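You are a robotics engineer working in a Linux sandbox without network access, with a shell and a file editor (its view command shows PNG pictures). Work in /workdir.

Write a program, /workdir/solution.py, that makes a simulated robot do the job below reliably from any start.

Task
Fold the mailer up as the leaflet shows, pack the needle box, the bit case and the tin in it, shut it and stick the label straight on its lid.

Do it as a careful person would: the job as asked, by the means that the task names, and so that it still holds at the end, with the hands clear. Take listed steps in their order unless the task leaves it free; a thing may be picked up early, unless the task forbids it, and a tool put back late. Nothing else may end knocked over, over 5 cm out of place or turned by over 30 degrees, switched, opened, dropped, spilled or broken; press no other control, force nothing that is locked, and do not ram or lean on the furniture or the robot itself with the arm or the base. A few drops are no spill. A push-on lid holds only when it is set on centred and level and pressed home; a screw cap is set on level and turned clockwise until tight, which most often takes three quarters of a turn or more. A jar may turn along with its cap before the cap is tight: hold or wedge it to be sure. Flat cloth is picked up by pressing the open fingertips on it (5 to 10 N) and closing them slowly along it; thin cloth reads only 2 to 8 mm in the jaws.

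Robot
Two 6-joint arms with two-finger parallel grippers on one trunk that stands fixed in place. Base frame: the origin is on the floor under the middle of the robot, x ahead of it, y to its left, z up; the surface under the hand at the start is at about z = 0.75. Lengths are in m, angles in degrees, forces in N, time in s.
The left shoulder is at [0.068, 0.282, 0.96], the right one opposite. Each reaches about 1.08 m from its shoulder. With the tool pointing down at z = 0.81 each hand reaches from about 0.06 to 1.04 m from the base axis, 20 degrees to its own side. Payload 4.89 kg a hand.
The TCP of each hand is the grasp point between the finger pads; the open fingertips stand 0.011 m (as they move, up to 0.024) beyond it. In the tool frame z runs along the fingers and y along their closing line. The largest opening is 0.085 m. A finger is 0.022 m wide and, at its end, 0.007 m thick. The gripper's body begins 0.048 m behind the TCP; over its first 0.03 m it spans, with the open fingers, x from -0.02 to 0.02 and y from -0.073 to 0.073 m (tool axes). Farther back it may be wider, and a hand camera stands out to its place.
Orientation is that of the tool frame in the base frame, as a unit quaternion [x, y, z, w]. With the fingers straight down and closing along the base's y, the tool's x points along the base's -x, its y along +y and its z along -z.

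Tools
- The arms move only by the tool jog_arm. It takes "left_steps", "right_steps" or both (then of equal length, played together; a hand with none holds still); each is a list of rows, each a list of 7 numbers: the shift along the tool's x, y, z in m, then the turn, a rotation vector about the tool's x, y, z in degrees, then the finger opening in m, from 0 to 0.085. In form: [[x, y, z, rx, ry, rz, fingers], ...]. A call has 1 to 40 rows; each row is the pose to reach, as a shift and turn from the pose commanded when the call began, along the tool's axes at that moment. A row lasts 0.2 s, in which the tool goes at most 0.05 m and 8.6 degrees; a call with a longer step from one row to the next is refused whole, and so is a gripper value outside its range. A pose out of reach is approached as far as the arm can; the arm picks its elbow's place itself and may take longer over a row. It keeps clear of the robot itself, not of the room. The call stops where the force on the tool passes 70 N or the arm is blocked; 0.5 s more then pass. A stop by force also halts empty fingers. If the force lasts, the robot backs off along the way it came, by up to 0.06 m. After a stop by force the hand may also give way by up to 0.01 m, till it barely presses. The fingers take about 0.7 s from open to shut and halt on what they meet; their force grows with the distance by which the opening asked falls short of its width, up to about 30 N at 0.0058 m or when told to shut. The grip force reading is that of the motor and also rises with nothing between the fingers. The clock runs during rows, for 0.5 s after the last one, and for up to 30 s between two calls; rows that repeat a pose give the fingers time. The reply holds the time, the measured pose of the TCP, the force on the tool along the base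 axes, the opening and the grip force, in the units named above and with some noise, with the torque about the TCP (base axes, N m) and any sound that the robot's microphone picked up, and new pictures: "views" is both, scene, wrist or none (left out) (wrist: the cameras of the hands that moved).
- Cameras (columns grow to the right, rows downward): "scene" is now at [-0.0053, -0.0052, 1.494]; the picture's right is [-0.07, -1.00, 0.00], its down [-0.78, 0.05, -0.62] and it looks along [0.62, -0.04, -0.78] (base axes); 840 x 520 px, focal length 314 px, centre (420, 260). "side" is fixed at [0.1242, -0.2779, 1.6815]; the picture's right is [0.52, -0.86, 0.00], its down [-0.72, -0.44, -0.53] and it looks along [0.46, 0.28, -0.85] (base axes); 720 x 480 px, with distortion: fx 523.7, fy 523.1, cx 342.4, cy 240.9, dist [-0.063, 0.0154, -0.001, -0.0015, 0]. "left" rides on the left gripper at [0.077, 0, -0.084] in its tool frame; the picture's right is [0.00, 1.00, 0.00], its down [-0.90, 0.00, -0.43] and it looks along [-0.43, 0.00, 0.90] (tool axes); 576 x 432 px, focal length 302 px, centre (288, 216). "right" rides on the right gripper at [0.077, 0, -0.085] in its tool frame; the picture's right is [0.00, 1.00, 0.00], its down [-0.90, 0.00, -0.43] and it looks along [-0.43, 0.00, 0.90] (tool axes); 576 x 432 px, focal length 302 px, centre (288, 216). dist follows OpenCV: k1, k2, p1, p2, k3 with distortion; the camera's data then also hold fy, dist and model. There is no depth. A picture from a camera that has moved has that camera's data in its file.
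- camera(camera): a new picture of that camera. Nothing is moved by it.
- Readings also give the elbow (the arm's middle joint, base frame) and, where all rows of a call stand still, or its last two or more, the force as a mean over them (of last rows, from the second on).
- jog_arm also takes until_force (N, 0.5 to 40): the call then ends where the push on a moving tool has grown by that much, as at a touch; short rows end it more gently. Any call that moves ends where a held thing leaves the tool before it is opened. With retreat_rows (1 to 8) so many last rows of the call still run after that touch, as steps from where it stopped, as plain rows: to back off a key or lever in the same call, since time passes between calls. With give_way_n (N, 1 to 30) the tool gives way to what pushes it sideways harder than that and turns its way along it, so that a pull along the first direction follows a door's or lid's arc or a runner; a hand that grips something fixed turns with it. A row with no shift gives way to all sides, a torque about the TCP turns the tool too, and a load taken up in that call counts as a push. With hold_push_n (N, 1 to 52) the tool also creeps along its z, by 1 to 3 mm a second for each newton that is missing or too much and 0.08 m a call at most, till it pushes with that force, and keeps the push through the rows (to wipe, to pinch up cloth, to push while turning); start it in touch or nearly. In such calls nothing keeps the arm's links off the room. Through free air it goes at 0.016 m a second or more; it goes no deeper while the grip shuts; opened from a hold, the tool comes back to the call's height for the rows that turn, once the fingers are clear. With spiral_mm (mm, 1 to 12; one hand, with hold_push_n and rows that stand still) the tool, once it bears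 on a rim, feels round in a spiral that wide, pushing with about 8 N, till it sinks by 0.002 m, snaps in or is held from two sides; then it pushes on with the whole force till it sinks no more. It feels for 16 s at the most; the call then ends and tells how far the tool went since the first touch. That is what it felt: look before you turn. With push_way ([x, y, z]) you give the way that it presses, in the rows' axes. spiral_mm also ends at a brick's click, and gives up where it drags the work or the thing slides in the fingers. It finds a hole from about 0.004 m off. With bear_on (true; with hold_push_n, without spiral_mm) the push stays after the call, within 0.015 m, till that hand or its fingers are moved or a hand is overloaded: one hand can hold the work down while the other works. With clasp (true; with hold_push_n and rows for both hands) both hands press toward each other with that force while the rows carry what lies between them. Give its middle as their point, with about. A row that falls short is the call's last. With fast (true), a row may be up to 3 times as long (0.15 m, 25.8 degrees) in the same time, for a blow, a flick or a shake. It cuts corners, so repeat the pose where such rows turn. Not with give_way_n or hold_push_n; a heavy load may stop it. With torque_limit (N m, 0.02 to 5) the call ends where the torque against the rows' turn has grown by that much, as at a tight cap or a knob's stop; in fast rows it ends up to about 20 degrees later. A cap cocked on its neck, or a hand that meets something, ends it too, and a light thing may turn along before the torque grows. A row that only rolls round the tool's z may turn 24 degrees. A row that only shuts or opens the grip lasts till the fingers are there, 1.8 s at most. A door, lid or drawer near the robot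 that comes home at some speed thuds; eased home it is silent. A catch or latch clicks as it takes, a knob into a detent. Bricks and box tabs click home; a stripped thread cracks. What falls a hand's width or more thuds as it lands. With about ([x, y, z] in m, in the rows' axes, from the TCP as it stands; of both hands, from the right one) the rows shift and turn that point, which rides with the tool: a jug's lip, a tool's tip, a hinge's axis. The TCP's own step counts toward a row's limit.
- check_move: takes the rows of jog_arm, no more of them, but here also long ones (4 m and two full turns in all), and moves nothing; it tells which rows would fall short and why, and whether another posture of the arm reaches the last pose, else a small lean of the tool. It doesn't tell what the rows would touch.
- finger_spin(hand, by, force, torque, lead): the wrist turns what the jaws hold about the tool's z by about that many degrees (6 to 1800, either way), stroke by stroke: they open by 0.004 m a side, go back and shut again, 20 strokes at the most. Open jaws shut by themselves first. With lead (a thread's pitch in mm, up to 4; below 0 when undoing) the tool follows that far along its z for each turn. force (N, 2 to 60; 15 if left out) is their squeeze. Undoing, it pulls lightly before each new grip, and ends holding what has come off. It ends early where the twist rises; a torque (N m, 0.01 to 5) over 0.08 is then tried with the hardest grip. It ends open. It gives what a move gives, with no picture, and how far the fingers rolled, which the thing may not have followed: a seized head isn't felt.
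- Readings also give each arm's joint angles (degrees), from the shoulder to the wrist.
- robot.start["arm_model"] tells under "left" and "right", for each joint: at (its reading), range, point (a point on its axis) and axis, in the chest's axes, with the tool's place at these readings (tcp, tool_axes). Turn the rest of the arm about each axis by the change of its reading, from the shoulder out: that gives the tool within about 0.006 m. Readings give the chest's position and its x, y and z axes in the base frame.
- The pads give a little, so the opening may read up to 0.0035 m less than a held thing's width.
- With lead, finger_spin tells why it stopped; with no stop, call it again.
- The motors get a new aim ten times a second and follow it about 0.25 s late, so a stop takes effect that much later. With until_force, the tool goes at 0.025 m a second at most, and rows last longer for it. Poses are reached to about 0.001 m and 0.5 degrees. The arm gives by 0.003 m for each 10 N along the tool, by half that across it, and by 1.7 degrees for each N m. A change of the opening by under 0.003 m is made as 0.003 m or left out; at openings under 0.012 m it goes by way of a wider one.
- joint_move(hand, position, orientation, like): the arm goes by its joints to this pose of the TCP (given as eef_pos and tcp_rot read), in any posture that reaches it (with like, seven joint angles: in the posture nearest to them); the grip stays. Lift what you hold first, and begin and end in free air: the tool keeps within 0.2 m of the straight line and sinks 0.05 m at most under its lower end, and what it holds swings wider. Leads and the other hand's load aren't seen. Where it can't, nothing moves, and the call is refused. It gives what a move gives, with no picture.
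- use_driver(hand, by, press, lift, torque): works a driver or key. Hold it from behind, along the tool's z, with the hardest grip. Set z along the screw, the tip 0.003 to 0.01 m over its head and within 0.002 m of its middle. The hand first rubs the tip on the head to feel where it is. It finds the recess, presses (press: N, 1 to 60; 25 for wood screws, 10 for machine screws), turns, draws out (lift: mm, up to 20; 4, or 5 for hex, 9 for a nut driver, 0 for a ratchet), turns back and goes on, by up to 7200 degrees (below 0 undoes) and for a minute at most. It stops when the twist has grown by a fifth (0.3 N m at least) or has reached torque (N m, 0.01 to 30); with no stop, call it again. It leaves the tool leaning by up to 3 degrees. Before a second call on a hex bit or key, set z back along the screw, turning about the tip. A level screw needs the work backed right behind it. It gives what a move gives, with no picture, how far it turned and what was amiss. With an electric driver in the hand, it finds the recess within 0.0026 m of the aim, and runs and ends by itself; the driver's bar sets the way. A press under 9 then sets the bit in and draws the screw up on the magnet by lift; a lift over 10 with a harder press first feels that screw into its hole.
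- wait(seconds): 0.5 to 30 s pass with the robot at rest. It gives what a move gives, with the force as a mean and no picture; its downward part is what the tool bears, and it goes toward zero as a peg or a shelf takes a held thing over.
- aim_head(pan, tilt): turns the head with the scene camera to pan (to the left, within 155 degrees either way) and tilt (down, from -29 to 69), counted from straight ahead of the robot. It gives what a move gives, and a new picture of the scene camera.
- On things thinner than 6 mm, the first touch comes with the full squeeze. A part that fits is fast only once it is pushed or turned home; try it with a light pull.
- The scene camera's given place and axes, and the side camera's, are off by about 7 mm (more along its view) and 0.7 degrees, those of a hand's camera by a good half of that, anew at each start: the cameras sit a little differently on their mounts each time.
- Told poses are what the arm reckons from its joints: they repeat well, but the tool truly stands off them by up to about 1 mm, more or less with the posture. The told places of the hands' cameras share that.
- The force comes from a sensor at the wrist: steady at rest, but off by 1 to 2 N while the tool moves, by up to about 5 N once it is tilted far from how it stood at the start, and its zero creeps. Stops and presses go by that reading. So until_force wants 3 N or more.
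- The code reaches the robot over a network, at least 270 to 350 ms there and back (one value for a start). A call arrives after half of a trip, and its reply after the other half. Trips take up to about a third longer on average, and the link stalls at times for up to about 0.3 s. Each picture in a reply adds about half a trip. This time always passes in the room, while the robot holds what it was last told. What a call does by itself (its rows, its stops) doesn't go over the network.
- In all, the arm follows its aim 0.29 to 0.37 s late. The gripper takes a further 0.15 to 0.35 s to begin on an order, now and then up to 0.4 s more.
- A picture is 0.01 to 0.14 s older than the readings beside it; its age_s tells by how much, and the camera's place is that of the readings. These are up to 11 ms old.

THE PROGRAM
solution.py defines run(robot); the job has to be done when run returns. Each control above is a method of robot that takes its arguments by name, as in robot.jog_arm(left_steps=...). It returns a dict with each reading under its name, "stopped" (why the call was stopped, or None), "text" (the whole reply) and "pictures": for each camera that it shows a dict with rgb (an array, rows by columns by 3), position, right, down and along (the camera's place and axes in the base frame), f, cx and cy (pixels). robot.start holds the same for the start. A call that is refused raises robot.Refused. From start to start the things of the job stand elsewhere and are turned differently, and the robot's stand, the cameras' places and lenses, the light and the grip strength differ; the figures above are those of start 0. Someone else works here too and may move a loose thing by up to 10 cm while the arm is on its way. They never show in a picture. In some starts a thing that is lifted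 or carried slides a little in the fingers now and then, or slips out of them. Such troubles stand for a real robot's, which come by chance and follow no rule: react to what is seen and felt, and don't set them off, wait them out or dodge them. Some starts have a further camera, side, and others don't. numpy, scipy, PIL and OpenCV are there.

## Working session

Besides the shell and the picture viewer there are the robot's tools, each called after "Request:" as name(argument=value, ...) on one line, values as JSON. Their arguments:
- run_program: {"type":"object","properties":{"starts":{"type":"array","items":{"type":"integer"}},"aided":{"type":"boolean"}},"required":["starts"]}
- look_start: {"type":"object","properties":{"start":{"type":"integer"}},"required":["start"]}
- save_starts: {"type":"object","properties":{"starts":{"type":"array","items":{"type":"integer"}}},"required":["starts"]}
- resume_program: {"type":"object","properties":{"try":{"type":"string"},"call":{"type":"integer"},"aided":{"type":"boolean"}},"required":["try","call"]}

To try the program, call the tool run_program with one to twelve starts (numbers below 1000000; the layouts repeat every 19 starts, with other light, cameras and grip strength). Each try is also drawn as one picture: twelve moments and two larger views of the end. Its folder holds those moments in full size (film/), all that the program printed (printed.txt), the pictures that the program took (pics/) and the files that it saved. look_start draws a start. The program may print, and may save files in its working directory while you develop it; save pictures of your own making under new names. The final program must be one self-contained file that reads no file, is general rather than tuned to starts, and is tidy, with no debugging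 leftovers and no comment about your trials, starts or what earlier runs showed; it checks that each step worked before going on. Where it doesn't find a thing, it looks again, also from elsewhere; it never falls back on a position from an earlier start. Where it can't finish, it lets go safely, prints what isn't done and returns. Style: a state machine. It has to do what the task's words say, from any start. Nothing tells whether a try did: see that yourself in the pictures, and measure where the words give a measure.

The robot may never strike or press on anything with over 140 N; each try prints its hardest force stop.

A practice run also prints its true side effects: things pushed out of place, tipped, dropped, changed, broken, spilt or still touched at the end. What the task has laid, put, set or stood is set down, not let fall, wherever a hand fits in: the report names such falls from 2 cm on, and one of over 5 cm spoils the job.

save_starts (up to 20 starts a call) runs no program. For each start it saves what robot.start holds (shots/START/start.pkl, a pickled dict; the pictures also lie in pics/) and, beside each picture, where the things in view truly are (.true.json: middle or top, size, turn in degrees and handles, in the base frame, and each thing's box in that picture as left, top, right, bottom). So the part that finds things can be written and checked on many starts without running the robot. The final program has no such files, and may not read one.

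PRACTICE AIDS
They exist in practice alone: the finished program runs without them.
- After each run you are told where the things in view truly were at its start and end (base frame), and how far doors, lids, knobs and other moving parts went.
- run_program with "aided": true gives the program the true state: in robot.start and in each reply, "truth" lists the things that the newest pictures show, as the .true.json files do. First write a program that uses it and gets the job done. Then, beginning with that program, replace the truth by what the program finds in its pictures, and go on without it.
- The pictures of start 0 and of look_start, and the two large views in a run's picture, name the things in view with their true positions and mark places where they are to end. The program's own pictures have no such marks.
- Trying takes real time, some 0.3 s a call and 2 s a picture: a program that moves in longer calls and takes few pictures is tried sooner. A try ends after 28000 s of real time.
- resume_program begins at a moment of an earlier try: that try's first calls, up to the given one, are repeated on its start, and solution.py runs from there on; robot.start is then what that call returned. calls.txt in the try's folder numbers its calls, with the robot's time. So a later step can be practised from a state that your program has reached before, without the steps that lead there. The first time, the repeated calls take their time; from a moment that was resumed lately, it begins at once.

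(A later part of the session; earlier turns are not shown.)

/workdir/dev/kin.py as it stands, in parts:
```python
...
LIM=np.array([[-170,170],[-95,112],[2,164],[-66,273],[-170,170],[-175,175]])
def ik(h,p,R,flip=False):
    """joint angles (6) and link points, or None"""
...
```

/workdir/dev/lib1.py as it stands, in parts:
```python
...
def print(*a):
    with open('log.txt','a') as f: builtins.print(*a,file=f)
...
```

View /tmp/m.png

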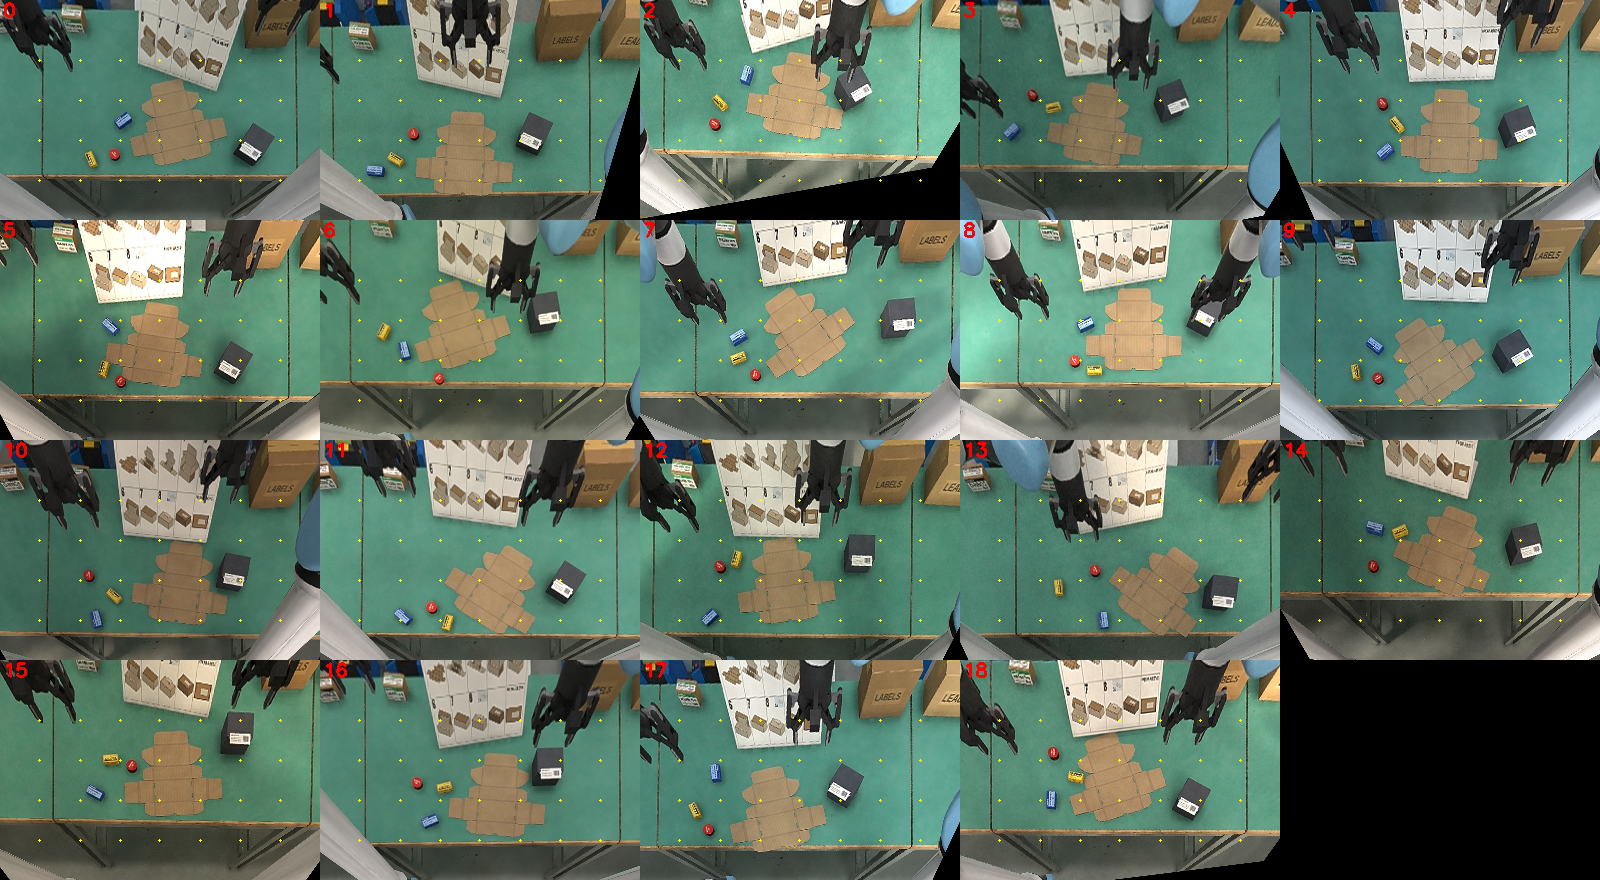

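```bash
cd /workdir
mkdir -p dev/src; cat > dev/src/a_core.py <<'EOF'
"""Fold a roll-end mailer, pack three things in it, shut it and label it.

Lengths are in mm and angles in degrees, except where a robot call wants metres.
The mailer's frame has its origin under the middle of the base panel, x along the
long side to the right, y toward the lid and z up.
"""
from collections import namedtuple

import cv2
import numpy as np
from scipy import ndimage, optimize
from scipy.spatial.transform import Rotation

X, Y, Z = np.eye(3)
HAND = {-1: "left", 1: "right"}
TABLE = 750.0
CARD = 3.0
PAD = 8.0
OPEN = 85.0

Pose = namedtuple("Pose", "p R gap")


class Trouble(Exception):
    """A step did not work out."""


# ---------------------------------------------------------------- geometry

def vec(*v):
    return np.array(v, float)


def unit(v):
    return np.asarray(v, float) / np.linalg.norm(v)


def sin(a):
    return np.sin(np.radians(a))


def cos(a):
    return np.cos(np.radians(a))


def turn(axis, angle):
    return Rotation.from_rotvec(unit(axis) * np.radians(angle)).as_matrix()


def angle_between(Ra, Rb):
    return np.degrees(Rotation.from_matrix(Ra.T @ Rb).magnitude())


def wrap(angle, period=360):
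    return (angle + period / 2) % period - period / 2


def steps(start, end, size):
    """Even steps from start (left out) to end."""
    return np.linspace(start, end, int(np.ceil(abs(end - start) / size)) + 1)[1:]


def tool_axes(up, cam):
    """Tool frame whose wrist lies toward up and whose camera lies toward cam."""
    z = -unit(up)
    x = unit(cam - z * (cam @ z))
    return np.column_stack([x, np.cross(z, x), z])


def tip_length(gap):
    """How far the fingertips stand beyond the TCP at this opening."""
    return np.sqrt(57.5 ** 2 - (gap / 2 - 5.7) ** 2) - 33.0


class Place:
    """A frame that lies on the table."""

    def __init__(self, x, y, yaw, z=TABLE):
        self.origin, self.yaw, self.R = vec(x, y, z), yaw, turn(Z, yaw)

    def world(self, p):
        return np.asarray(p, float) @ self.R.T + self.origin

    def local(self, p):
        return (np.asarray(p, float) - self.origin) @ self.R

    def pose(self, tip, up, cam, gap=0.0, width=None):
        """Hand pose with the middle of the fingertips at tip; width is what the jaws really span."""
        R = self.R @ tool_axes(np.asarray(up, float), np.asarray(cam, float))
        return Pose(self.world(tip) - R[:, 2] * tip_length(gap if width is None else width), R, gap)


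class Panel:
    """A panel's middle plane: o on its hinge, u outward from it, e along it, n the way it folds."""

    def __init__(self, o, u, e, n):
        self.o, self.u, self.e, self.n = o, u, e, n

    def folded(self, a):
        return Panel(self.o, cos(a) * self.u + sin(a) * self.n, self.e, cos(a) * self.n - sin(a) * self.u)

    def beyond(self, r):
        return Panel(self.o + r * self.u, self.u, self.e, self.n)

    def beside(self, t):
        return Panel(self.o + t * self.e, np.sign(t) * self.e, self.u, self.n)

    def at(self, r, t=0.0, h=0.0):
        return self.o + r * self.u + t * self.e + h * self.n


EAR, INNER, WING, FLAP, LID, WALL = 49.0, 66.4, 58.5, 62.5, 105.4, 68.5


def long_wall(end, a):
    """The back (end = 1) or front (end = -1) wall."""
    return Panel(vec(0, 54 * end, CARD / 2), end * Y, X, Z).folded(a)


def ear(side, end, wall, a):
    return long_wall(end, wall).beside(95 * side).folded(a)


def outer_wall(side, a):
    return Panel(vec(98.3 * side, 0, CARD / 2), side * X, Y, Z).folded(a)


def inner_wall(side, outer, roll):
    return outer_wall(side, outer).beyond(68.1).folded(roll / 2).beyond(6.7).folded(roll / 2)


def lid(a, wall=90):
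    return long_wall(1, wall).beyond(67.6).folded(a)


def wing(side, a, lid_angle=0):
    return lid(lid_angle).beside(87.5 * side).folded(a)


def flap(a, lid_angle=0):
    return lid(lid_angle).beyond(LID).folded(a)


# ---------------------------------------------------------------- arms

def wrist_of(side, p, R):
    """Arm's stretch (shoulder to wrist), the wrist's bend and its roll for a tool pose."""
    z = R[:, 2]
    d = p - 242 * z - vec(60, -420 * side, 960)
    azimuth = np.degrees(np.arctan2(d[1], d[0]) - side * np.arcsin(min(1, 134 / np.hypot(d[0], d[1]))))
    normal = vec(-sin(azimuth), cos(azimuth), 0)
    axis = unit(np.cross(z, normal))
    stretch = np.linalg.norm(d - 100 * axis - 134 * side * normal)
    bend = np.degrees(np.arccos(np.clip(side * z @ normal, -1, 1)))
    roll = np.degrees(np.arctan2(np.cross(R[:, 0], axis) @ z, -axis @ R[:, 0]))
    return stretch, bend, roll


class Arms:
    """Keeps the commanded poses and turns paths of poses into jog_arm calls. Hands are -1 (left) and 1."""

    def __init__(self, robot):
        self.robot, self.reply = robot, robot.start
        self.aim = {side: self.measured(side) for side in HAND}
        self.bearing = set()

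    def measured(self, side):
        name = HAND[side]
        return Pose(1000 * np.array(self.reply[name + "_eef_pos"]),
                    Rotation.from_quat(self.reply[name + "_tcp_rot"]).as_matrix(), self.opening(side))

    def opening(self, side):
        return float(np.clip(1000 * self.reply[HAND[side] + "_finger_gap"], 0, OPEN))

    def force(self, side):
        return np.array(self.reply[HAND[side] + "_contact_force"])

    def tip(self, side):
        pose = self.measured(side)
        return pose.p + pose.R[:, 2] * tip_length(pose.gap)

    def resync(self, side):
        self.aim[side] = self.measured(side)._replace(gap=self.aim[side].gap)

    def rows(self, side, poses, speed, spin):
        """Fill in the rows between the poses; the wrist rolls within its range, not by the short way."""
        out, a = [], self.aim[side]
        for b in poses:
            swing = np.cross(a.R[:, 2], b.R[:, 2])
            tilt = np.degrees(np.arctan2(np.linalg.norm(swing), a.R[:, 2] @ b.R[:, 2]))
            swing = swing if tilt > 1e-6 else X
            rest = (turn(swing, tilt) @ a.R).T @ b.R
            roll = np.degrees(np.arctan2(rest[1, 0], rest[0, 0]))
            wanted = wrist_of(side, b.p, b.R)[2] - wrist_of(side, a.p, a.R)[2]
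            if abs(roll) > 20:
                roll += 360 * round((wanted - roll) / 360)
            n = int(max(1, np.ceil(np.linalg.norm(b.p - a.p) / speed), np.ceil(np.hypot(tilt, roll) / spin)))
            for t in np.arange(1, n + 1) / n:
                out.append(Pose(a.p + t * (b.p - a.p), turn(swing, t * tilt) @ a.R @ turn(Z, t * roll), b.gap))
            a = b
        return out

    def move(self, paths, speed=45.0, spin=8.3, **options):
        """Play the paths (hand -> poses); speed and spin are per row. Returns why it stopped, or None."""
        rows = {side: self.rows(side, poses, speed, spin) for side, poses in paths.items()}
        count = max(map(len, rows.values()))
        views = options.pop("views", "none")
        for first in range(0, count, 40):
            last = min(first + 40, count)
            chunk = {side: [r[min(i, len(r) - 1)] for i in range(first, last)] for side, r in rows.items()}
            for side, poses in chunk.items():
                a = self.aim[side]
                options[HAND[side] + "_steps"] = [
                    [*(a.R.T @ (b.p - a.p) / 1000).tolist(),
                     *np.degrees(Rotation.from_matrix(a.R.T @ b.R).as_rotvec()).tolist(), float(b.gap) / 1000]
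                    for b in poses]
            self.reply = self.robot.jog_arm(views=views if last == count else "none", **options)
            for side, poses in chunk.items():
                self.aim[side] = poses[-1]
                if self.reply["stopped"] or self.lag(side) > 20:
                    self.resync(side)
            if self.reply["stopped"]:
                break
        return self.reply["stopped"]

    def lag(self, side):
        pose, aim = self.measured(side), self.aim[side]
        return max(np.linalg.norm(pose.p - aim.p), 2 * angle_between(pose.R, aim.R))

    def go(self, side, *poses, **options):
        """A move of one hand that has to run to its end."""
        self.both({side: poses}, **options)

    def both(self, paths, **options):
        stopped = self.move(paths, **options)
        if stopped:
            raise Trouble(stopped)

    def arrive(self, side, *poses, **options):
        """A move that ends in free air, exactly at its last pose."""
        self.go(side, *poses, **options)
        if self.lag(side) > 1.5:
            self.resync(side)
        if np.linalg.norm(self.aim[side].p - poses[-1].p) > 1e-6:
            self.go(side, poses[-1], **options)
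            if self.lag(side) > 4 or np.linalg.norm(self.aim[side].p - poses[-1].p) > 1e-6:
                raise Trouble(f"the {HAND[side]} hand does not get to its place")

    def shifted(self, side, shift, gap=None):
        a = self.aim[side]
        return Pose(a.p + shift, a.R, a.gap if gap is None else gap)

    def backed(self, side, distance, gap=None):
        return self.shifted(side, -distance * self.aim[side].R[:, 2], gap)

    def grip(self, side, gap):
        self.go(side, self.aim[side]._replace(gap=gap))
        return self.opening(side)

    def touch(self, side, depth, force=3.0):
        """Go down till the hand meets something; returns whether it did."""
        return bool(self.move({side: [self.shifted(side, -depth * Z)]}, speed=1.2, until_force=force))

    def bear(self, side, force):
        """Press down and keep pressing."""
        down = self.aim[side].R.T @ -Z
        self.bearing.add(side)
        self.go(side, *[self.aim[side]] * 6, hold_push_n=force, bear_on=True, push_way=down.tolist())
        self.resync(side)
        if self.force(side)[2] < force / 2:
            raise Trouble("the holding hand finds nothing to press on")

    def unbear(self, side):
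        if side in self.bearing:
            self.bearing.remove(side)
            self.resync(side)
            for _ in range(3):
                if not self.move({side: [self.shifted(side, 28 * Z)]}):
                    break
            self.resync(side)

    def wait(self, seconds):
        self.reply = self.robot.wait(seconds=seconds)

EOF
cat > dev/src/c_fold.py <<'EOF'

# ---------------------------------------------------------------- folding

class Folder:
    """The hand work on the mailer, all in the frame self.box."""

    def __init__(self, arms):
        self.arms, self.box = arms, None

    def rest_pose(self, side):
        return self.box.pose(vec(270 * side, -110, 190), Z, -Y + 0.6 * side * X, self.arms.aim[side].gap)

    def retire(self, *sides):
        """Lift the hands out of the work and take them to their own sides."""
        paths = {}
        for side in sides:
            self.arms.unbear(side)
            height = self.box.local(self.arms.aim[side].p)[2]
            paths[side] = [self.arms.shifted(side, max(0, 135 - height) * Z), self.rest_pose(side)]
        self.arms.both(paths)

    def hold(self, side, spot, up, cam, gap, force=40):
        """Press the mailer to the table with the fingertips."""
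        low = CARD + 4 + 11 * np.hypot(*unit(up)[:2])
        self.arms.arrive(side, *[self.box.pose(vec(*spot, z), up, cam, gap) for z in (120, low + 12, low)])
        self.arms.bear(side, force)

    def hold_inside(self, side):
        self.hold(side, (41 * side, -5), Z, side * X - Y, 20)

    def pinch_pose(self, panel, r, t, slant, cam, gap=0.0):
        """Jaws on both faces of a panel, their tips at (r, t), the hand slanted in its plane."""
        up = cos(slant) * panel.u + sin(slant) * panel.e
        across = cam * (cos(slant) * panel.e - sin(slant) * panel.u)
        return self.box.pose(panel.at(r, t), up, across, gap, max(gap, CARD))

    def push_pose(self, panel, r, t, up, cam):
        """Shut fingertips against the outer face of a panel."""
        R = tool_axes(up, cam)
        reach = 11 * abs(panel.n @ R[:, 0]) + 6.5 * abs(panel.n @ R[:, 1])
        return self.box.pose(panel.at(r, t, -CARD / 2 - reach), up, cam)

    def pry(self, side, panel_at, length, t, cam, top=62):
        """Raise a flat panel by pressing the back of the fingers on its edge and following its arc."""
        arms, flat = self.arms, panel_at(0)

        def against(a, squeeze, floor):
            return self.box.pose(panel_at(a).at(length - squeeze, t, -CARD / 2) + 5.3 * flat.u + floor * Z, Z, cam)

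        arms.arrive(side, against(0, -5, 100), against(0, -5, 14), against(0, -5, 3))
        if not arms.touch(side, 9):
            raise Trouble("no table under the fingers")
        floor = self.box.local(arms.tip(side))[2] - 0.2
        arc = [against(0, s, floor) for s in (-1, 1, 3, 5, 5)]
        arc += [against(a, np.interp(a, (0, 15, 38, top), (5, 6, 6, 2)), floor - np.interp(a, (38, top), (0, 4)))
                for a in (1, 2.5, 4.5, *steps(4.5, top, 3.5))]
        arms.go(side, *arc)
        self.note("pried", side)
        arms.go(side, arms.shifted(side, self.box.R @ (length * 0.7 * flat.u - 8 * Z)))
        self.note("let go", side)

    def seize(self, side, panel, length, r, t, slant, cam):
        """Slip the jaws over a pried panel, which lies somewhat under the given one, and shut them."""
        arms, wide = self.arms, 0.6 * length + 12

        def pose(depth, gap):
            return self.pinch_pose(panel, depth, t + (depth - r) * np.tan(np.radians(slant)), slant, cam, gap)

        arms.arrive(side, pose(length + 22, wide))
        arms.go(side, pose(length - 12, wide), *[pose(length - 12, 12)] * 5, *[pose(d, 12) for d in steps(length - 12, r, 5)],
                pose(r, 0), speed=12)
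        if not 1.0 < arms.grip(side, 0) < 6:
            raise Trouble("the panel is not between the jaws")
        self.note("seized", side)

    def raise_wall(self, end):
        """Take a long wall by its left ear and fold it far over, so that it springs back to upright."""
        arms, side = self.arms, -1
        self.hold(1, (10, 82 * end), Z + 0.45 * X, X, 24)
        self.pry(side, lambda a: ear(side, end, 0, a), EAR, 27, end * Y)
        self.seize(side, ear(side, end, 0, 45), EAR, 18, 26, 30, 1)
        self.retire(1)

        def pose(a, gap=0.0):
            bent = np.interp(a, (0, 30, 90, 127, 150), (45, 36, 0, -14, -32))
            return self.pinch_pose(ear(side, end, a, bent), 18, 26, 30, 1, gap)

        for a0, a1 in ((0, 30), (30, 90), (90, 130), (130, 151)):
            arms.go(side, *map(pose, steps(a0, a1, 6)))
            self.note(f"wall {a1}", side)
        arms.wait(8)
        self.note("waited", side)
        arms.go(side, *map(pose, steps(151, 88, 7)))
        arms.go(side, pose(88, 30), *[pose(88, 30)] * 2)
        arms.go(side, arms.backed(side, 55))
        self.retire(side)
        self.note("wall done", side)

    def fold_ear(self, side, end):
        """Sweep an ear round against its wall with a low fingertip; it springs back to square."""
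        def pose(a):
            up = vec(0.68 * side, 0.32 * end * cos(a), 0.68)
            return self.push_pose(ear(side, end, 88, a), 34, 16, up, -Y)

        arms = self.arms
        first = pose(-42)
        arms.arrive(side, first._replace(p=first.p + self.box.R @ vec(50 * side, 0, 70)), first)
        for a0, a1 in ((-42, 45), (45, 100), (100, 140), (140, 168)):
            arms.go(side, *map(pose, steps(a0, a1, 9)))
            self.note(f"ear {a1}", side)
        arms.wait(3)
        arms.go(side, *map(pose, steps(168, 60, 14)))
        arms.go(side, arms.shifted(side, self.box.R @ vec(45 * side, 0, 85)))
        self.note("ear done", side)

    def raise_side(self, side):
        """Crease the foot of a side wall; it is left leaning outward."""
        arms = self.arms
        self.pry(side, lambda a: inner_wall(side, 0, a), INNER, 0, -Y)
        self.seize(side, inner_wall(side, 0, 45), INNER, 38, 0, 0, -1)

        def pose(outer, roll, gap=0.0):
            return self.pinch_pose(inner_wall(side, outer, roll), 38, 0, 0, -1, gap)

        arms.go(side, *[pose(a, np.interp(a, (0, 30, 80), (45, 22, 8))) for a in steps(0, 80, 6)])
        self.note("side up", side)
        arms.go(side, *[pose(a, np.interp(a, (40, 80), (22, 8))) for a in steps(80, 42, 8)], *[pose(42, 22, 36)] * 3)
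        arms.go(side, arms.backed(side, 45))
        self.note("side let go", side)

    def roll_side(self, side):
        """One finger rolls the inner wall over the ears, the other backs the outer wall; then both squeeze."""
        arms = self.arms

        def pose(outer, roll, lean, gap=None, off=0.0):
            panel = inner_wall(side, outer, roll)
            up, across = sin(lean) * side * X + cos(lean) * Z, cos(lean) * side * X - sin(lean) * Z
            finger = panel.at(45, 0, -CARD / 2 - PAD / 2 * abs(panel.n @ across) - off)
            if gap is None:
                gap = (99.8 + np.interp(roll, (90, 125), (6, 0)) - side * finger[0]) / cos(lean) - PAD / 2
            return self.box.pose(finger + (gap + PAD) / 2 * across, up, -Y, gap)

        start = pose(42, 22, 42, 0, 22)
        arms.arrive(side, start._replace(p=start.p + self.box.R @ vec(25 * side, 0, 30)), start)
        path = [pose(a, np.interp(a, (42, 90), (22, 40)), np.interp(a, (42, 90), (42, 22)), np.interp(a, (50, 90), (0, 56)))
                for a in steps(37, 90, 4)]
        arms.go(side, *path)
        self.note("outer up", side)
        arms.go(side, *[pose(90, b, 20, 60) for b in steps(40, 85, 6)])
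        self.note("rolled 85", side)
        for b0, b1 in ((85, 120), (120, 150), (150, 180)):
            arms.go(side, *[pose(90, b, np.interp(b, (100, 170), (20, 0))) for b in steps(b0, b1, 5)])
            self.note(f"rolled {b1}", side)
        width = arms.grip(side, 0)
        self.note("squeezed", side)
        arms.grip(side, 30)
        arms.go(side, arms.shifted(side, 70 * Z))
        self.note("side done", side)
        return width

    def note(self, text, side):
        pass

EOF
cat > dev/dry.py <<'EOF'
"""Kinematic dry run: fake robot + clearance report."""
import sys,numpy as np
sys.path.insert(0,'/workdir/dev')
from kin import ik,LIM
from scipy.spatial.transform import Rotation as Rot
def tl(g): return np.sqrt(57.5**2-(g/2-5.7)**2)-33
_c={}
def hand_pts(g):
    """(x,y,z,radius,ispad) in tool frame, mm"""
    g=round(g/4)*4
    if g in _c: return _c[g]
    T=tl(g); P=[]; d=55+7*min(1,g/60); sd=(T+48+16-3*g/85)
    for sg in(-1,1):
        for x in(-9,0,9):
            for s in np.arange(2,37,6): P+=[(x,sg*(g/2+2),T-s,2,1),(x,sg*(g/2+6),T-s,2,1)]
        for x in(-8,8):
            for t in np.linspace(0,1,4): P.append((x,sg*(g/2+5+20.5*t),T-36-15*t,5.5,0))
        for x in(-4,4):
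            for t in np.linspace(0,1,6): P.append((x,sg*((g/2+25.5)*(1-t)+d*t),(T-51)*(1-t)-(64+14*g/85)*t,6.5,0))
        for x in(-13,13):
            for t in np.linspace(0,1,6): P.append((x,sg*((g/2+7.5)*(1-t)+13*t),(T-44.5)*(1-t)-78*t,6,0))
    for z in(-72,-85,-100,-115,-130):
        for a in np.arange(0,360,30): P.append((31*np.cos(np.radians(a)),31*np.sin(np.radians(a)),z,7,0))
    for x in(72,96):
        for y in(-14,14):
            for z in(-86,-108): P.append((x,y,z,7,0))
    P.append((55,0,-108,8,0))
    for z in(-150,-175,-200): P.append((0,0,z,40,0))
    _c[g]=np.array(P,float); return _c[g]
def body(h,p,R,g):
    k=ik(h,p/1000,R); H=hand_pts(g); pts=[np.column_stack([H[:,:3]@R.T+p,H[:,3:]])]
    B,E,V,W,n,a,z=[k[x]*(1000 if x in'BEVW' else 1) for x in('B','E','V','W','n','a','z')]
    def cap(A,Bb,r):
        m=int(np.linalg.norm(Bb-A)/25)+2; pts.append(np.column_stack([np.linspace(A,Bb,m),np.full(m,r),np.zeros(m)]))
    cap(W+z*40,W-z*20,42); cap(W,V+134*n-a*20,42); cap(V+134*n,V-15*n,44); cap(E+7*n,V+7*n,42); cap(E-10*n,E+165*n,62); cap(E+138*n,B+138*n,55)
    return k,np.vstack(pts)
def boxdist(P,c,R,half):
    q=np.abs((P[:,:3]-c)@R)-half
    return np.linalg.norm(np.maximum(q,0),axis=1)+np.minimum(q.max(1),0)-P[:,3]
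class Fake:
    class Refused(Exception): pass
    def __init__(s,start=None):
        s.st={'left':[np.array([600,330,1040.]),np.diag([-1.,1,-1]),85.],'right':[np.array([600,-330,1060.]),np.diag([-1.,1,-1]),85.]}
        if start:
            for h in s.st: s.st[h]=[np.array(start[h+'_eef_pos'])*1000,Rot.from_quat(start[h+'_tcp_rot']).as_matrix(),85.]
        s.t=0; s.obst={}; s.worst={}; s.F={'left':0,'right':0}; s.q={}; s.start=s.reply(); s.bod={h:body(h,*v)[1] for h,v in s.st.items()}; s.held=3.0
    def reply(s,stopped=None):
        r={'stopped':stopped,'text':'','clock':round(s.t,1),'pictures':{}}
        for h,(p,R,g) in s.st.items():
            r.update({h+'_eef_pos':(p/1000).tolist(),h+'_tcp_rot':Rot.from_matrix(R).as_quat().tolist(),h+'_finger_gap':max(g,getattr(s,'held',3))/1000,h+'_contact_force':[0,0,s.F[h]],h+'_ft_torque':[0,0,0]})
        return r
    def low(s,k,v):
        if v<s.worst.get(k,(1e9,))[0]: s.worst[k]=(v,s.t)
    def check(s,hs):
        for h in hs:
            k,P=body(h,*s.st[h]); s.bod[h]=P; q=k['q']; c=h[0]
            s.low(c+'reach',812-k['D']*1000); s.low(c+'lim',min((q-LIM[:,0])[[0,1,3,5]].min(),(LIM[:,1]-q)[[0,1,2,3,5]].min())); s.low(c+'sing',min(q[4],180-q[4])-8)
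            if h in s.q: s.low(c+'rate',36-np.abs(q-s.q[h]).max())
            s.q[h]=q; N=P[P[:,4]==0]
            s.low(c+'table',(N[:,2]-N[:,3]).min()-750)
            for n,o in s.obst.items(): s.low(c+':'+n,boxdist(N if n[0]=='.' else P,*o).min())
        A,B=s.bod['left'],s.bod['right']
        s.low('arms',(np.linalg.norm(A[:,None,:3]-B[None,:,:3],axis=2)-A[:,None,3]-B[None,:,3]).min()-10)
    def jog_arm(s,views=None,until_force=None,hold_push_n=None,fast=False,**kw):
        st={h:kw[h+'_steps'] for h in s.st if h+'_steps' in kw}; b={h:list(s.st[h]) for h in st}; n=len(list(st.values())[0]); s.t+=0.85; assert n<=40
        if until_force: n=max(1,n//3)
        for i in range(n):
            for h,rows in st.items():
                r=rows[i]; p=b[h][0]+b[h][1]@np.array(r[:3])*1000; R=b[h][1]@Rot.from_rotvec(np.radians(r[3:6])).as_matrix()
                assert np.linalg.norm(p-s.st[h][0])<=50*(3 if fast else 1) and np.degrees(Rot.from_matrix(R.T@s.st[h][1]).magnitude())<=8.6*(3 if fast else 1) and 0<=r[6]<=.085,(r,i)
                s.st[h]=[p,R,r[6]*1000]; s.F[h]=hold_push_n or 0
            s.t+=0.2; s.check(st)
        return s.reply('touch' if until_force else None)
    def wait(s,seconds): s.t+=seconds+.3; return s.reply()
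    def report(s,tag,thr=12):
        w=' '.join(f'{k}={v[0]:.0f}' for k,v in s.worst.items() if v[0]<thr); s.worst={}
        if w: print(f'  [{s.t:.0f}] {tag}: {w}')
def panel_box(box,pn,r0,r1,t0,t1,th=1.5):
    return (box.world(pn.at((r0+r1)/2,(t0+t1)/2)),box.R@np.column_stack([pn.u,pn.e,pn.n]),np.array([(r1-r0)/2,(t1-t0)/2,th]))
EOF
cat > dev/d1.py <<'EOF'
import sys; sys.path.insert(0,'dev')
from dry import *
for f in('a_core','c_fold'): exec(open(f'dev/src/{f}.py').read())
for x,y in((470,100),(665,100)):
    print('##',x,y); r=Fake(); A=Arms(r); F=Folder(A); F.box=B=Place(x,y,-90); F.note=lambda t,s:r.report(t)
    O=r.obst; O['leaflet']=(B.world((0,420,130)),B.R,vec(300,50,130))
    A.both({s:[F.rest_pose(s)] for s in HAND})
    F.raise_wall(1)
    O['.back']=panel_box(B,long_wall(1,88),0,235,-90,90)
    for s in HAND:
        O[f'.wing{s}']=panel_box(B,wing(s,0),0,58,40,80); O[f'.wingb{s}']=panel_box(B,wing(s,0),0,35,15,90); O[f'.ear{s}1']=panel_box(B,ear(s,1,88,-15),0,49,3,60)
    F.raise_wall(-1); O['.front']=panel_box(B,long_wall(-1,88),0,68,-95,95)
    for s in HAND: O[f'.ear{s}-1']=panel_box(B,ear(s,-1,88,-15),0,49,3,60)
    for s in(-1,1):
        F.hold_inside(-s); r.report('hold')
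        for e in(-1,1):
            del O[f'.ear{s}{e}']; F.fold_ear(s,e); O[f'.ear{s}{e}']=panel_box(B,ear(s,e,88,90),0,49,3,60)
        if s<0: F.retire(-1,1); r.report('retire')
    for s in(1,-1):
        if s<0: F.hold_inside(-s)
        F.raise_side(s); F.roll_side(s); F.retire(-1,1); r.report('retire'); O[f'.side{s}']=panel_box(B,inner_wall(s,90,180),0,66,-50,50)
    print(r.t)
EOF
time python3 dev/d1.py
```

```text
## 470 100
  [20] pried: llim=-1
  [21] let go: llim=-2
  [28] seized: llim=-3 lrate=-319
  [82] seized: llim=-16 lrate=-291 ltable=-63
  [88] wall 30: llim=-5 lrate=11
  [90] wall 90: llim=9
  [93] wall 130: l:.wing-1=10
  [94] wall 151: l:.wing-1=-5
  [113] wall done: l:.wing-1=-6
  [118] hold: r:.back=11 r:.wing1=10 r:.wingb1=10 r:.front=10
  [124] ear 45: llim=-1 lrate=9
  [126] ear 100: llim=11
  [130] ear 168: l:.wing-1=8
  [137] ear done: l:.wing-1=9
  [141] ear 45: l:.wing-1=-4
  [144] ear 100: l:.wing-1=-6
  [146] ear 140: l:.ear-1-1=2
  [147] ear 168: l:.ear-1-1=2
  [154] ear done: l:.wing-1=-3 l:.ear-1-1=2
  [158] retire: r:.back=12 r:.wing1=10 r:.wingb1=10
  [163] hold: l:.back=11 l:.wing-1=10 l:.wingb-1=10 l:.front=10
  [168] ear 45: rlim=11
  [174] ear 168: r:.wing1=8
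  [181] ear done: r:.wing1=9
  [186] ear 45: r:.wing1=-4
  [188] ear 100: r:.wing1=-6
  [190] ear 140: r:.ear1-1=2
  [192] ear 168: r:.ear1-1=2
  [199] ear done: r:.wing1=-3 r:.ear1-1=2
  [236] rolled 150: r:.ear1-1=7 r:.ear11=7
  [238] rolled 180: r:.ear1-1=2 r:.ear11=2
  [239] squeezed: r:.ear1-1=-2 r:.ear11=-2
  [245] retire: l:.back=12 l:.wing-1=10 l:.wingb-1=10
  [259] pried: r:.back=11 r:.wing1=10 r:.wingb1=10 r:.front=10 r:.side1=9
  [286] rolled 150: l:.ear-1-1=7 l:.ear-11=7
  [288] rolled 180: l:.ear-1-1=2 l:.ear-11=2
  [289] squeezed: l:.ear-1-1=-2 l:.ear-11=-2
  [295] retire: r:.back=12 r:.wing1=10 r:.wingb1=10
294.8499999999955
## 665 100
  [19] pried: llim=-2
  [20] let go: llim=-3
  [27] seized: llim=-3 lrate=-320
  [92] wall 130: l:.wing-1=10
  [94] wall 151: l:.wing-1=-5
  [113] wall done: l:.wing-1=-6
  [118] hold: r:.back=11 r:.wing1=10 r:.wingb1=10 r:.front=10
  [129] ear 168: l:.wing-1=8
  [136] ear done: l:.wing-1=9
  [141] ear 45: l:.wing-1=-4
  [143] ear 100: l:.wing-1=-6
  [145] ear 140: l:.ear-1-1=2
  [147] ear 168: l:.ear-1-1=2
  [154] ear done: l:.wing-1=-3 l:.ear-1-1=2
  [157] retire: r:.back=12 r:.wing1=10 r:.wingb1=10
  [162] hold: l:.back=11 l:.wing-1=10 l:.wingb-1=10 l:.front=10
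  [174] ear 168: r:.wing1=8
  [181] ear done: r:.wing1=9
  [186] ear 45: r:.wing1=-4
  [188] ear 100: r:.wing1=-6
  [190] ear 140: r:.ear1-1=2
  [191] ear 168: r:.ear1-1=2
  [199] ear done: r:.wing1=-3 r:.ear1-1=2
  [235] rolled 150: r:.ear1-1=7 r:.ear11=7
  [237] rolled 180: r:.ear1-1=2 r:.ear11=2
  [238] squeezed: r:.ear1-1=-2 r:.ear11=-2
  [244] retire: l:.back=12 l:.wing-1=10 l:.wingb-1=10
  [259] pried: r:.back=11 r:.wing1=10 r:.wingb1=10 r:.front=10 r:.side1=9
  [286] rolled 150: l:.ear-1-1=7 l:.ear-11=7
  [288] rolled 180: l:.ear-1-1=2 l:.ear-11=2
  [289] squeezed: l:.ear-1-1=-2 l:.ear-11=-2
  [294] retire: r:.back=12 r:.wing1=10 r:.wingb1=10
294.4499999999955
real	0m7.027s
user	0m5.667s
sys	0m1.435s
```

```bash
cd /workdir; cat > /tmp/q.py <<'EOF'
import sys; sys.path.insert(0,'dev')
from dry import *
for f in('a_core','c_fold'): exec(open(f'dev/src/{f}.py').read())
np.set_printoptions(suppress=True,linewidth=200)
for x,y,yaw in((470,100,-90),(665,100,-90),(470,100,-105),(470,-50,-90)):
  F=Folder(None); F.box=Place(x,y,yaw)
  for side in(-1,1):
    for end in(-1,1):
        o=[]
        for a in(0,30,60,90,120,150):
            p=F.pinch_pose(ear(side,end,a,np.interp(a,(0,30,90,127,150),(45,36,0,-14,-32))),18,26,30,1)
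            k=ik(HAND[side],p.p/1000,p.R); o.append('%d/%d/%d'%tuple(k['q'][3:]))
        print(x,y,yaw,HAND[side],'end',end,' '.join(o),'D%.2f'%k['D'])
EOF
python3 /tmp/q.py
```

```text
470 100 -90 left end -1 260/39/-7 167/44/2 136/40/17 129/38/45 122/41/77 123/49/120 D0.32
470 100 -90 left end 1 94/57/146 122/49/130 131/38/94 128/35/54 143/33/29 166/40/11 D0.27
470 100 -90 right end -1 245/71/48 207/51/54 192/35/72 191/30/103 171/31/124 153/40/156 D0.36
470 100 -90 right end 1 103/46/164 143/43/158 168/34/134 174/30/100 192/33/79 198/47/53 D0.34
665 100 -90 left end -1 210/44/12 159/43/15 132/37/30 125/33/59 114/37/87 111/47/126 D0.52
665 100 -90 left end 1 71/56/147 107/48/134 119/36/101 118/32/63 135/31/41 155/40/21 D0.47
665 100 -90 right end -1 218/62/40 181/48/47 165/35/66 163/30/98 145/31/120 130/41/151 D0.55
665 100 -90 right end 1 76/47/161 120/44/155 145/34/131 150/30/97 166/32/75 174/45/48 D0.52
470 100 -105 left end -1 187/37/-33 140/47/-15 116/47/4 110/45/34 105/48/67 108/55/109 D0.41
470 100 -105 left end 1 82/63/139 107/54/119 111/43/81 107/40/42 119/38/14 141/42/-4 D0.36
470 100 -105 right end -1 242/96/68 226/66/79 229/46/103 234/40/137 216/36/159 187/41/-176 D0.30
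470 100 -105 right end 1 126/40/179 169/44/179 202/39/158 212/36/127 224/42/103 220/58/73 D0.30
470 -50 -90 left end -1 252/63/40 203/47/44 181/34/58 176/30/87 158/31/111 145/41/147 D0.34
470 -50 -90 left end 1 101/48/159 138/44/151 160/34/123 163/30/88 182/31/67 194/44/44 D0.31
470 -50 -90 right end -1 261/46/15 183/43/17 150/37/29 143/34/57 132/37/86 130/46/128 D0.32
470 -50 -90 right end 1 96/54/150 127/47/136 140/36/103 139/32/64 156/31/41 178/40/23 D0.28
```

```bash
cd /workdir; python3 - <<'EOF'
s=open('dev/src/c_fold.py').read()
s=s.replace("EAR, 27, end * Y)","EAR, 27, -Y)")
s=s.replace("up = vec(0.68 * side, 0.32 * end * cos(a), 0.68)","up = vec(0.77 * side, 0.3 * end * min(0, cos(a + 20)), 0.62)")
s=s.replace("ear(side, end, 88, a), 34, 16, up, -Y)","ear(side, end, 88, a), 35, 17, up, -Y)")
open('dev/src/c_fold.py','w').write(s)
s=open('dev/d1.py').read()
a=s.index("    F.raise_wall(1)"); b=s.index("    for s in(-1,1):\n        F.hold_inside(-s); r.rep")
s=s[:a]+"""    F.raise_wall(-1); O['.front']=panel_box(B,long_wall(-1,88),0,68,-95,95)
    for s in HAND: O[f'.ear{s}-1']=panel_box(B,ear(s,-1,88,-15),0,49,3,60)
    F.raise_wall(1)
    O['.back']=panel_box(B,long_wall(1,88),0,235,-90,90)
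    for s in HAND:
        O[f'.wing{s}']=panel_box(B,wing(s,0),0,58,45,78); O[f'.wingb{s}']=panel_box(B,wing(s,0),0,35,18,87); O[f'.ear{s}1']=panel_box(B,ear(s,1,88,-15),0,49,3,60)
"""+s[b:]
s=s.replace("for x,y in((470,100),(665,100)):","for x,y,yaw in((521,69,-82),(449,74,-94),(626,-102,-77)):").replace("Place(x,y,-90)","Place(x,y,yaw)").replace("r.report(t)","r.report(t,6)").replace("r.report('hold')","r.report('hold',6)").replace("r.report('retire')","r.report('retire',6)")
open('dev/d1.py','w').write(s)
EOF
python3 dev/d1.py | grep -v "squeezed\|rolled 180"
```

```text
## 521 69
  [25] seized: llim=-7 lrate=3
  [30] wall 30: llim=5
  [146] ear 140: l:.ear-1-1=1
  [148] ear 168: l:.ear-1-1=2
  [155] ear done: l:.ear-1-1=1
  [191] ear 140: r:.ear1-1=1
  [192] ear 168: r:.ear1-1=2
  [200] ear done: r:.ear1-1=1
295.64999999999543
## 449 74
  [25] seized: llim=-16 lrate=-322
  [31] wall 30: llim=-5
  [146] ear 140: l:.ear-1-1=1
  [148] ear 168: l:.ear-1-1=2
  [155] ear done: l:.ear-1-1=1
  [191] ear 140: r:.ear1-1=1
  [193] ear 168: r:.ear1-1=2
  [200] ear done: r:.ear1-1=1
296.0499999999954
## 626 -102
  [37] wall 151: llim=0
  [56] wall done: llim=2
  [82] seized: llim=-1
  [88] wall 30: llim=-1
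  [91] wall 90: llim=5
  [146] ear 140: l:.ear-1-1=1
  [148] ear 168: l:.ear-1-1=2
  [155] ear done: l:.ear-1-1=1
  [191] ear 140: r:.ear1-1=1
  [192] ear 168: r:.ear1-1=2
  [200] ear done: r:.ear1-1=1
295.64999999999543
```

```bash
cd /workdir; cat > dev/grid.py <<'EOF'
import sys; sys.path.insert(0,'dev')
from dry import *
def vik(h,P,R):
    s=1 if h=='right' else -1; z=R[:,:,2]; d=P-242*z-np.array([60,-420*s,960]); rho=np.hypot(d[:,0],d[:,1])
    az=np.arctan2(d[:,1],d[:,0])-s*np.arcsin(np.minimum(1,134/rho)); e=np.column_stack([np.cos(az),np.sin(az),0*az]); n=np.column_stack([-np.sin(az),np.cos(az),0*az])
    a=np.cross(z,n); sn=np.linalg.norm(a,axis=1); a/=sn[:,None]; q6=np.degrees(np.arctan2(sn,s*(z*n).sum(1)))
    V=d-100*a-s*134*n; u=(V*e).sum(1); v=V[:,2]; D=np.hypot(u,v); q4=np.arccos(np.clip((D*D-425**2-392**2)/(2*425*392),-1,1)); q2=np.arctan2(u,v)-np.arctan2(392*np.sin(q4),425+392*np.cos(q4))
    q5=(np.degrees(q2+q4-np.arctan2((a*e).sum(1),a[:,2]))+90+76.5)%360-76.5; x=R[:,:,0]; q7=np.degrees(np.arctan2((np.cross(-a,x)*z).sum(1),(-a*x).sum(1)))
    return dict(reach=(812-D.max())/2,q4=160-np.degrees(q4.max()),q5=min(273-q5.max(),q5.min()+66),q6=min(q6.min(),180-q6.max())-15,q7=175-np.abs(q7).max(),tab=(V[:,2].min()+210-50)/2)
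def record(script):
    rec={'left':[],'right':[]}
    class R(Fake):
        def check(s,hs):
            for h in hs: rec[h].append((s.st[h][0],s.st[h][1]))
    script(R(),rec); return {h:(np.array([p for p,_ in v]),np.array([r for _,r in v])) for h,v in rec.items()}
def table(rec,B0,xs,ys,yaws,Place):
    for yaw in yaws:
        print('yaw',yaw,' y=',ys)
        for x in xs:
            o=[]
            for y in ys:
                B=Place(x,y,yaw); Q=B.R@B0.R.T; w=(1e9,'')
                for h,(P,R) in rec.items():
                    if len(P):
                        for k,v in vik(h,(P-B0.origin)@Q.T+B.origin,Q@R).items(): w=min(w,(v,h[0]+k))
                o.append('%4d %-6s'%w)
            print(' ',x,' '.join(o))
if __name__=='__main__':
    for f in('a_core','c_fold'): exec(open(f'dev/src/{f}.py').read())
    B0=Place(560,0,-100)
    def script(r,rec):
        A=Arms(r); F=Folder(A); F.box=B0; A.both({s:[F.rest_pose(s)] for s in HAND}); rec['left'].clear(); rec['right'].clear()
        F.raise_wall(-1); F.raise_wall(1)
        for s in(-1,1):
            F.hold_inside(-s)
            for e in(-1,1): F.fold_ear(s,e)
            F.raise_side(s); F.roll_side(s); F.retire(-1,1)
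    table(record(script),B0,(460,520,580,640,700),(-100,-50,0,50,100,150,200),(-80,-90,-100,-110),Place)
EOF
python3 dev/grid.py
```

```text
yaw -80  y= (-100, -50, 0, 50, 100, 150, 200)
  460    0 lq7       0 lq4      -8 lq5     -15 lq4     -20 lq4     -20 lq4     -20 lq4   
  520    1 lq7       5 lq4       0 lq4      -7 lq4     -15 lq4     -20 lq4     -20 lq4   
  580    2 lq7       7 lq7       6 lq4       0 lq4      -3 lq4      -7 lq4      -8 lq4   
  640    3 lq7       7 lq7      12 lq7       9 lq4       6 lq4       3 lq4       2 lq4   
  700    3 lq7       8 lq7      12 lq7      15 lq6      15 lq6      13 lq4       2 rreach
yaw -90  y= (-100, -50, 0, 50, 100, 150, 200)
  460    4 lq4      -2 lq4     -10 lq4     -20 lq4     -20 lq4     -20 lq4     -14 lq4   
  520   10 lq4       4 lq4      -1 lq4      -7 lq4     -10 lq4      -9 lq4      -6 lq4   
  580   12 lq7      12 lq4       7 lq4       3 lq4       0 lq4       0 lq4       2 lq4   
  640   12 lq7      15 lq6      15 lq6      12 lq4      10 lq4      10 lq4      11 lq4   
  700   -3 lreach    0 lreach    2 lreach    4 lreach    4 lreach    3 lreach    0 lreach
yaw -100  y= (-100, -50, 0, 50, 100, 150, 200)
  460   -2 rq4      -2 rq4      -8 lq4     -11 lq4      -9 lq4      -6 lq4      -3 lq4   
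  520    6 rq4       6 lq4       2 lq4       0 lq4       0 lq4       1 lq4       5 lq4   
  580   15 lq6      15 lq4      11 lq4       9 lq4       9 lq4      10 lq4      13 lq4   
  640   -7 lreach   -2 lreach    2 lreach    5 lreach    6 lreach    6 lreach    5 lreach
  700  -36 lreach  -31 lreach  -27 lreach  -24 lreach  -23 lreach  -23 lreach  -24 lreach
yaw -110  y= (-100, -50, 0, 50, 100, 150, 200)
  460  -11 rq4     -11 rq4     -10 rq4      -4 rq4       1 rq4       4 lq4       7 lq4   
  520   -2 rq4      -2 rq4       0 rq4       3 rq4       9 rq4      12 lq4      15 lq4   
  580   -9 lreach   -1 lreach    4 lreach    8 lreach   12 lreach   14 lreach   14 lreach
  640  -37 lreach  -30 lreach  -25 lreach  -21 lreach  -17 lreach  -16 lreach  -15 lreach
  700  -66 lreach  -60 lreach  -54 lreach  -50 lreach  -47 lreach  -46 lreach  -45 lreach
```

```bash
cd /workdir; python3 - <<'EOF'
s=open('dev/src/c_fold.py').read()
s=s.replace('''def raise_wall(self, end):
        """Take a long wall by its left ear''','''def raise_wall(self, side, end):
        """Take a long wall by an ear''').replace("arms, side = self.arms, -1\n        self.hold(1, (10, 82 * end), Z + 0.45 * X, X, 24)","arms = self.arms\n        self.hold(-side, (-10 * side, 82 * end), Z - 0.45 * side * X, -side * X, 24)").replace("self.retire(1)\n","self.retire(-side)\n")
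open('dev/src/c_fold.py','w').write(s)
EOF
cat > /tmp/g2.py <<'EOF'
import sys; sys.path.insert(0,'dev')
from grid import *
for f in('a_core','c_fold'): exec(open(f'dev/src/{f}.py').read())
B0=Place(560,0,-95)
def mk(fn):
    def script(r,rec):
        A=Arms(r); F=Folder(A); F.box=B0; A.both({s:[F.rest_pose(s)] for s in HAND}); rec['left'].clear(); rec['right'].clear(); fn(F)
    return record(script)
def rest(F):
    for s in(-1,1):
        F.hold_inside(-s)
        for e in(-1,1): F.fold_ear(s,e)
        F.raise_side(s); F.roll_side(s); F.retire(-1,1)
for n,fn in(('front R',lambda F:F.raise_wall(1,-1)),('back R',lambda F:F.raise_wall(1,1)),('back L',lambda F:F.raise_wall(-1,1)),('rest',rest)):
    print('==',n); table(mk(fn),B0,(470,560,660),(50,100,150,200),(-80,-90,-100),Place)
EOF
python3 /tmp/g2.py | grep -v "^yaw -[91]" | paste - - - - - - - - - - - | sed 's/yaw -80  y= (50, 100, 150, 200)//' | tr '\t' '\n' | awk 'NF' | cut -c1-60 | pr -2 -t -w 125
```

```text
== front R						       == back L
  470	 0 rq4	     5 rq4	11 rq4	     8 lq4	       	 470   11 lq4	    9 lq4	9 lq4	   10 lq4
  560	12 rq4	    15 rq6	15 rq6	    15 rq6	       	 560   15 lq6	   15 lq6      17 lq6	   18 lq6
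  660	16 rq6	    15 rq6	15 rq6	    15 rq6	       	 660   15 lq6	   15 lq6      16 lq6	   17 lq6
  470	-1 rq4	     5 rq4	 9 rq7	     1 rq7	       	 470   16 lq6	   17 lq4      18 lq4	   19 lq4
  560	 9 rq4	    14 rq4	13 rq7	     6 rq7	       	 560   16 lq6	   17 lq6      19 lq6	   21 lq6
  660	15 rq6	    15 rq6	15 rq6	    10 rq7	       	 660   15 lq6	   16 lq6      18 lq6	   19 lq6
  470	 1 rq4	     0 rq7	-4 rq7	    -4 rq7	       	 470   18 lq6	   21 lq6      24 lq6	   27 lq6
  560	 9 rq4	     4 rq7	-4 rq7	    -4 rq7	       	 560   18 lq6	   20 lq6      22 lq6	   25 lq6
  660	14 rq7	     6 rq7	 0 rq7	    -4 rq7	       	 660   -4 lreach   -3 lreach   -3 lreach   -4 lreach
== back R						       == rest
  470	15 rq6	    15 rq6	14 rq7	    10 rq7	       	 470   -1 lq4	    0 lq4	0 lq4	    3 lq4
  560	15 rq6	    15 rq6	15 rq6	    12 rq7	       	 560   12 lq4	   13 lq4      13 lq4	   15 lq4
  660  -11 rreach  -17 rreach  -23 rreach  -31 rreach	       	 660   23 rq6	   23 rq6      23 lq6	   22 lq6
  470	15 rq6	    10 rq7	 5 rq7	     0 rq7	       	 470	8 lq4	    8 lq4      10 lq4	   13 lq4
  560	15 rq6	    11 rq7	 7 rq7	     2 rq7	       	 560   22 lq4	   22 lq4      22 rq6	   21 rq6
  660	15 rq6	    13 rq7	 9 rq7	     3 rreach	       	 660   23 lq6	   23 lq6      22 rq6	   21 lq6
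  470	 7 rq7	     0 rq7	-4 rq7	    -4 rq7	       	 470	1 rq4	    6 rq4      11 rq4	   18 rq4
  560	 7 rq7	     2 rq7	-3 rq7	    -4 rq7	       	 560   15 rq4	   18 rq4      22 lq6	   22 lq6
  660	 7 rq7	     3 rq7	-1 rq7	    -4 rq7	       	 660   22 rq6	   21 rq6      21 lq6	   22 lq6
```

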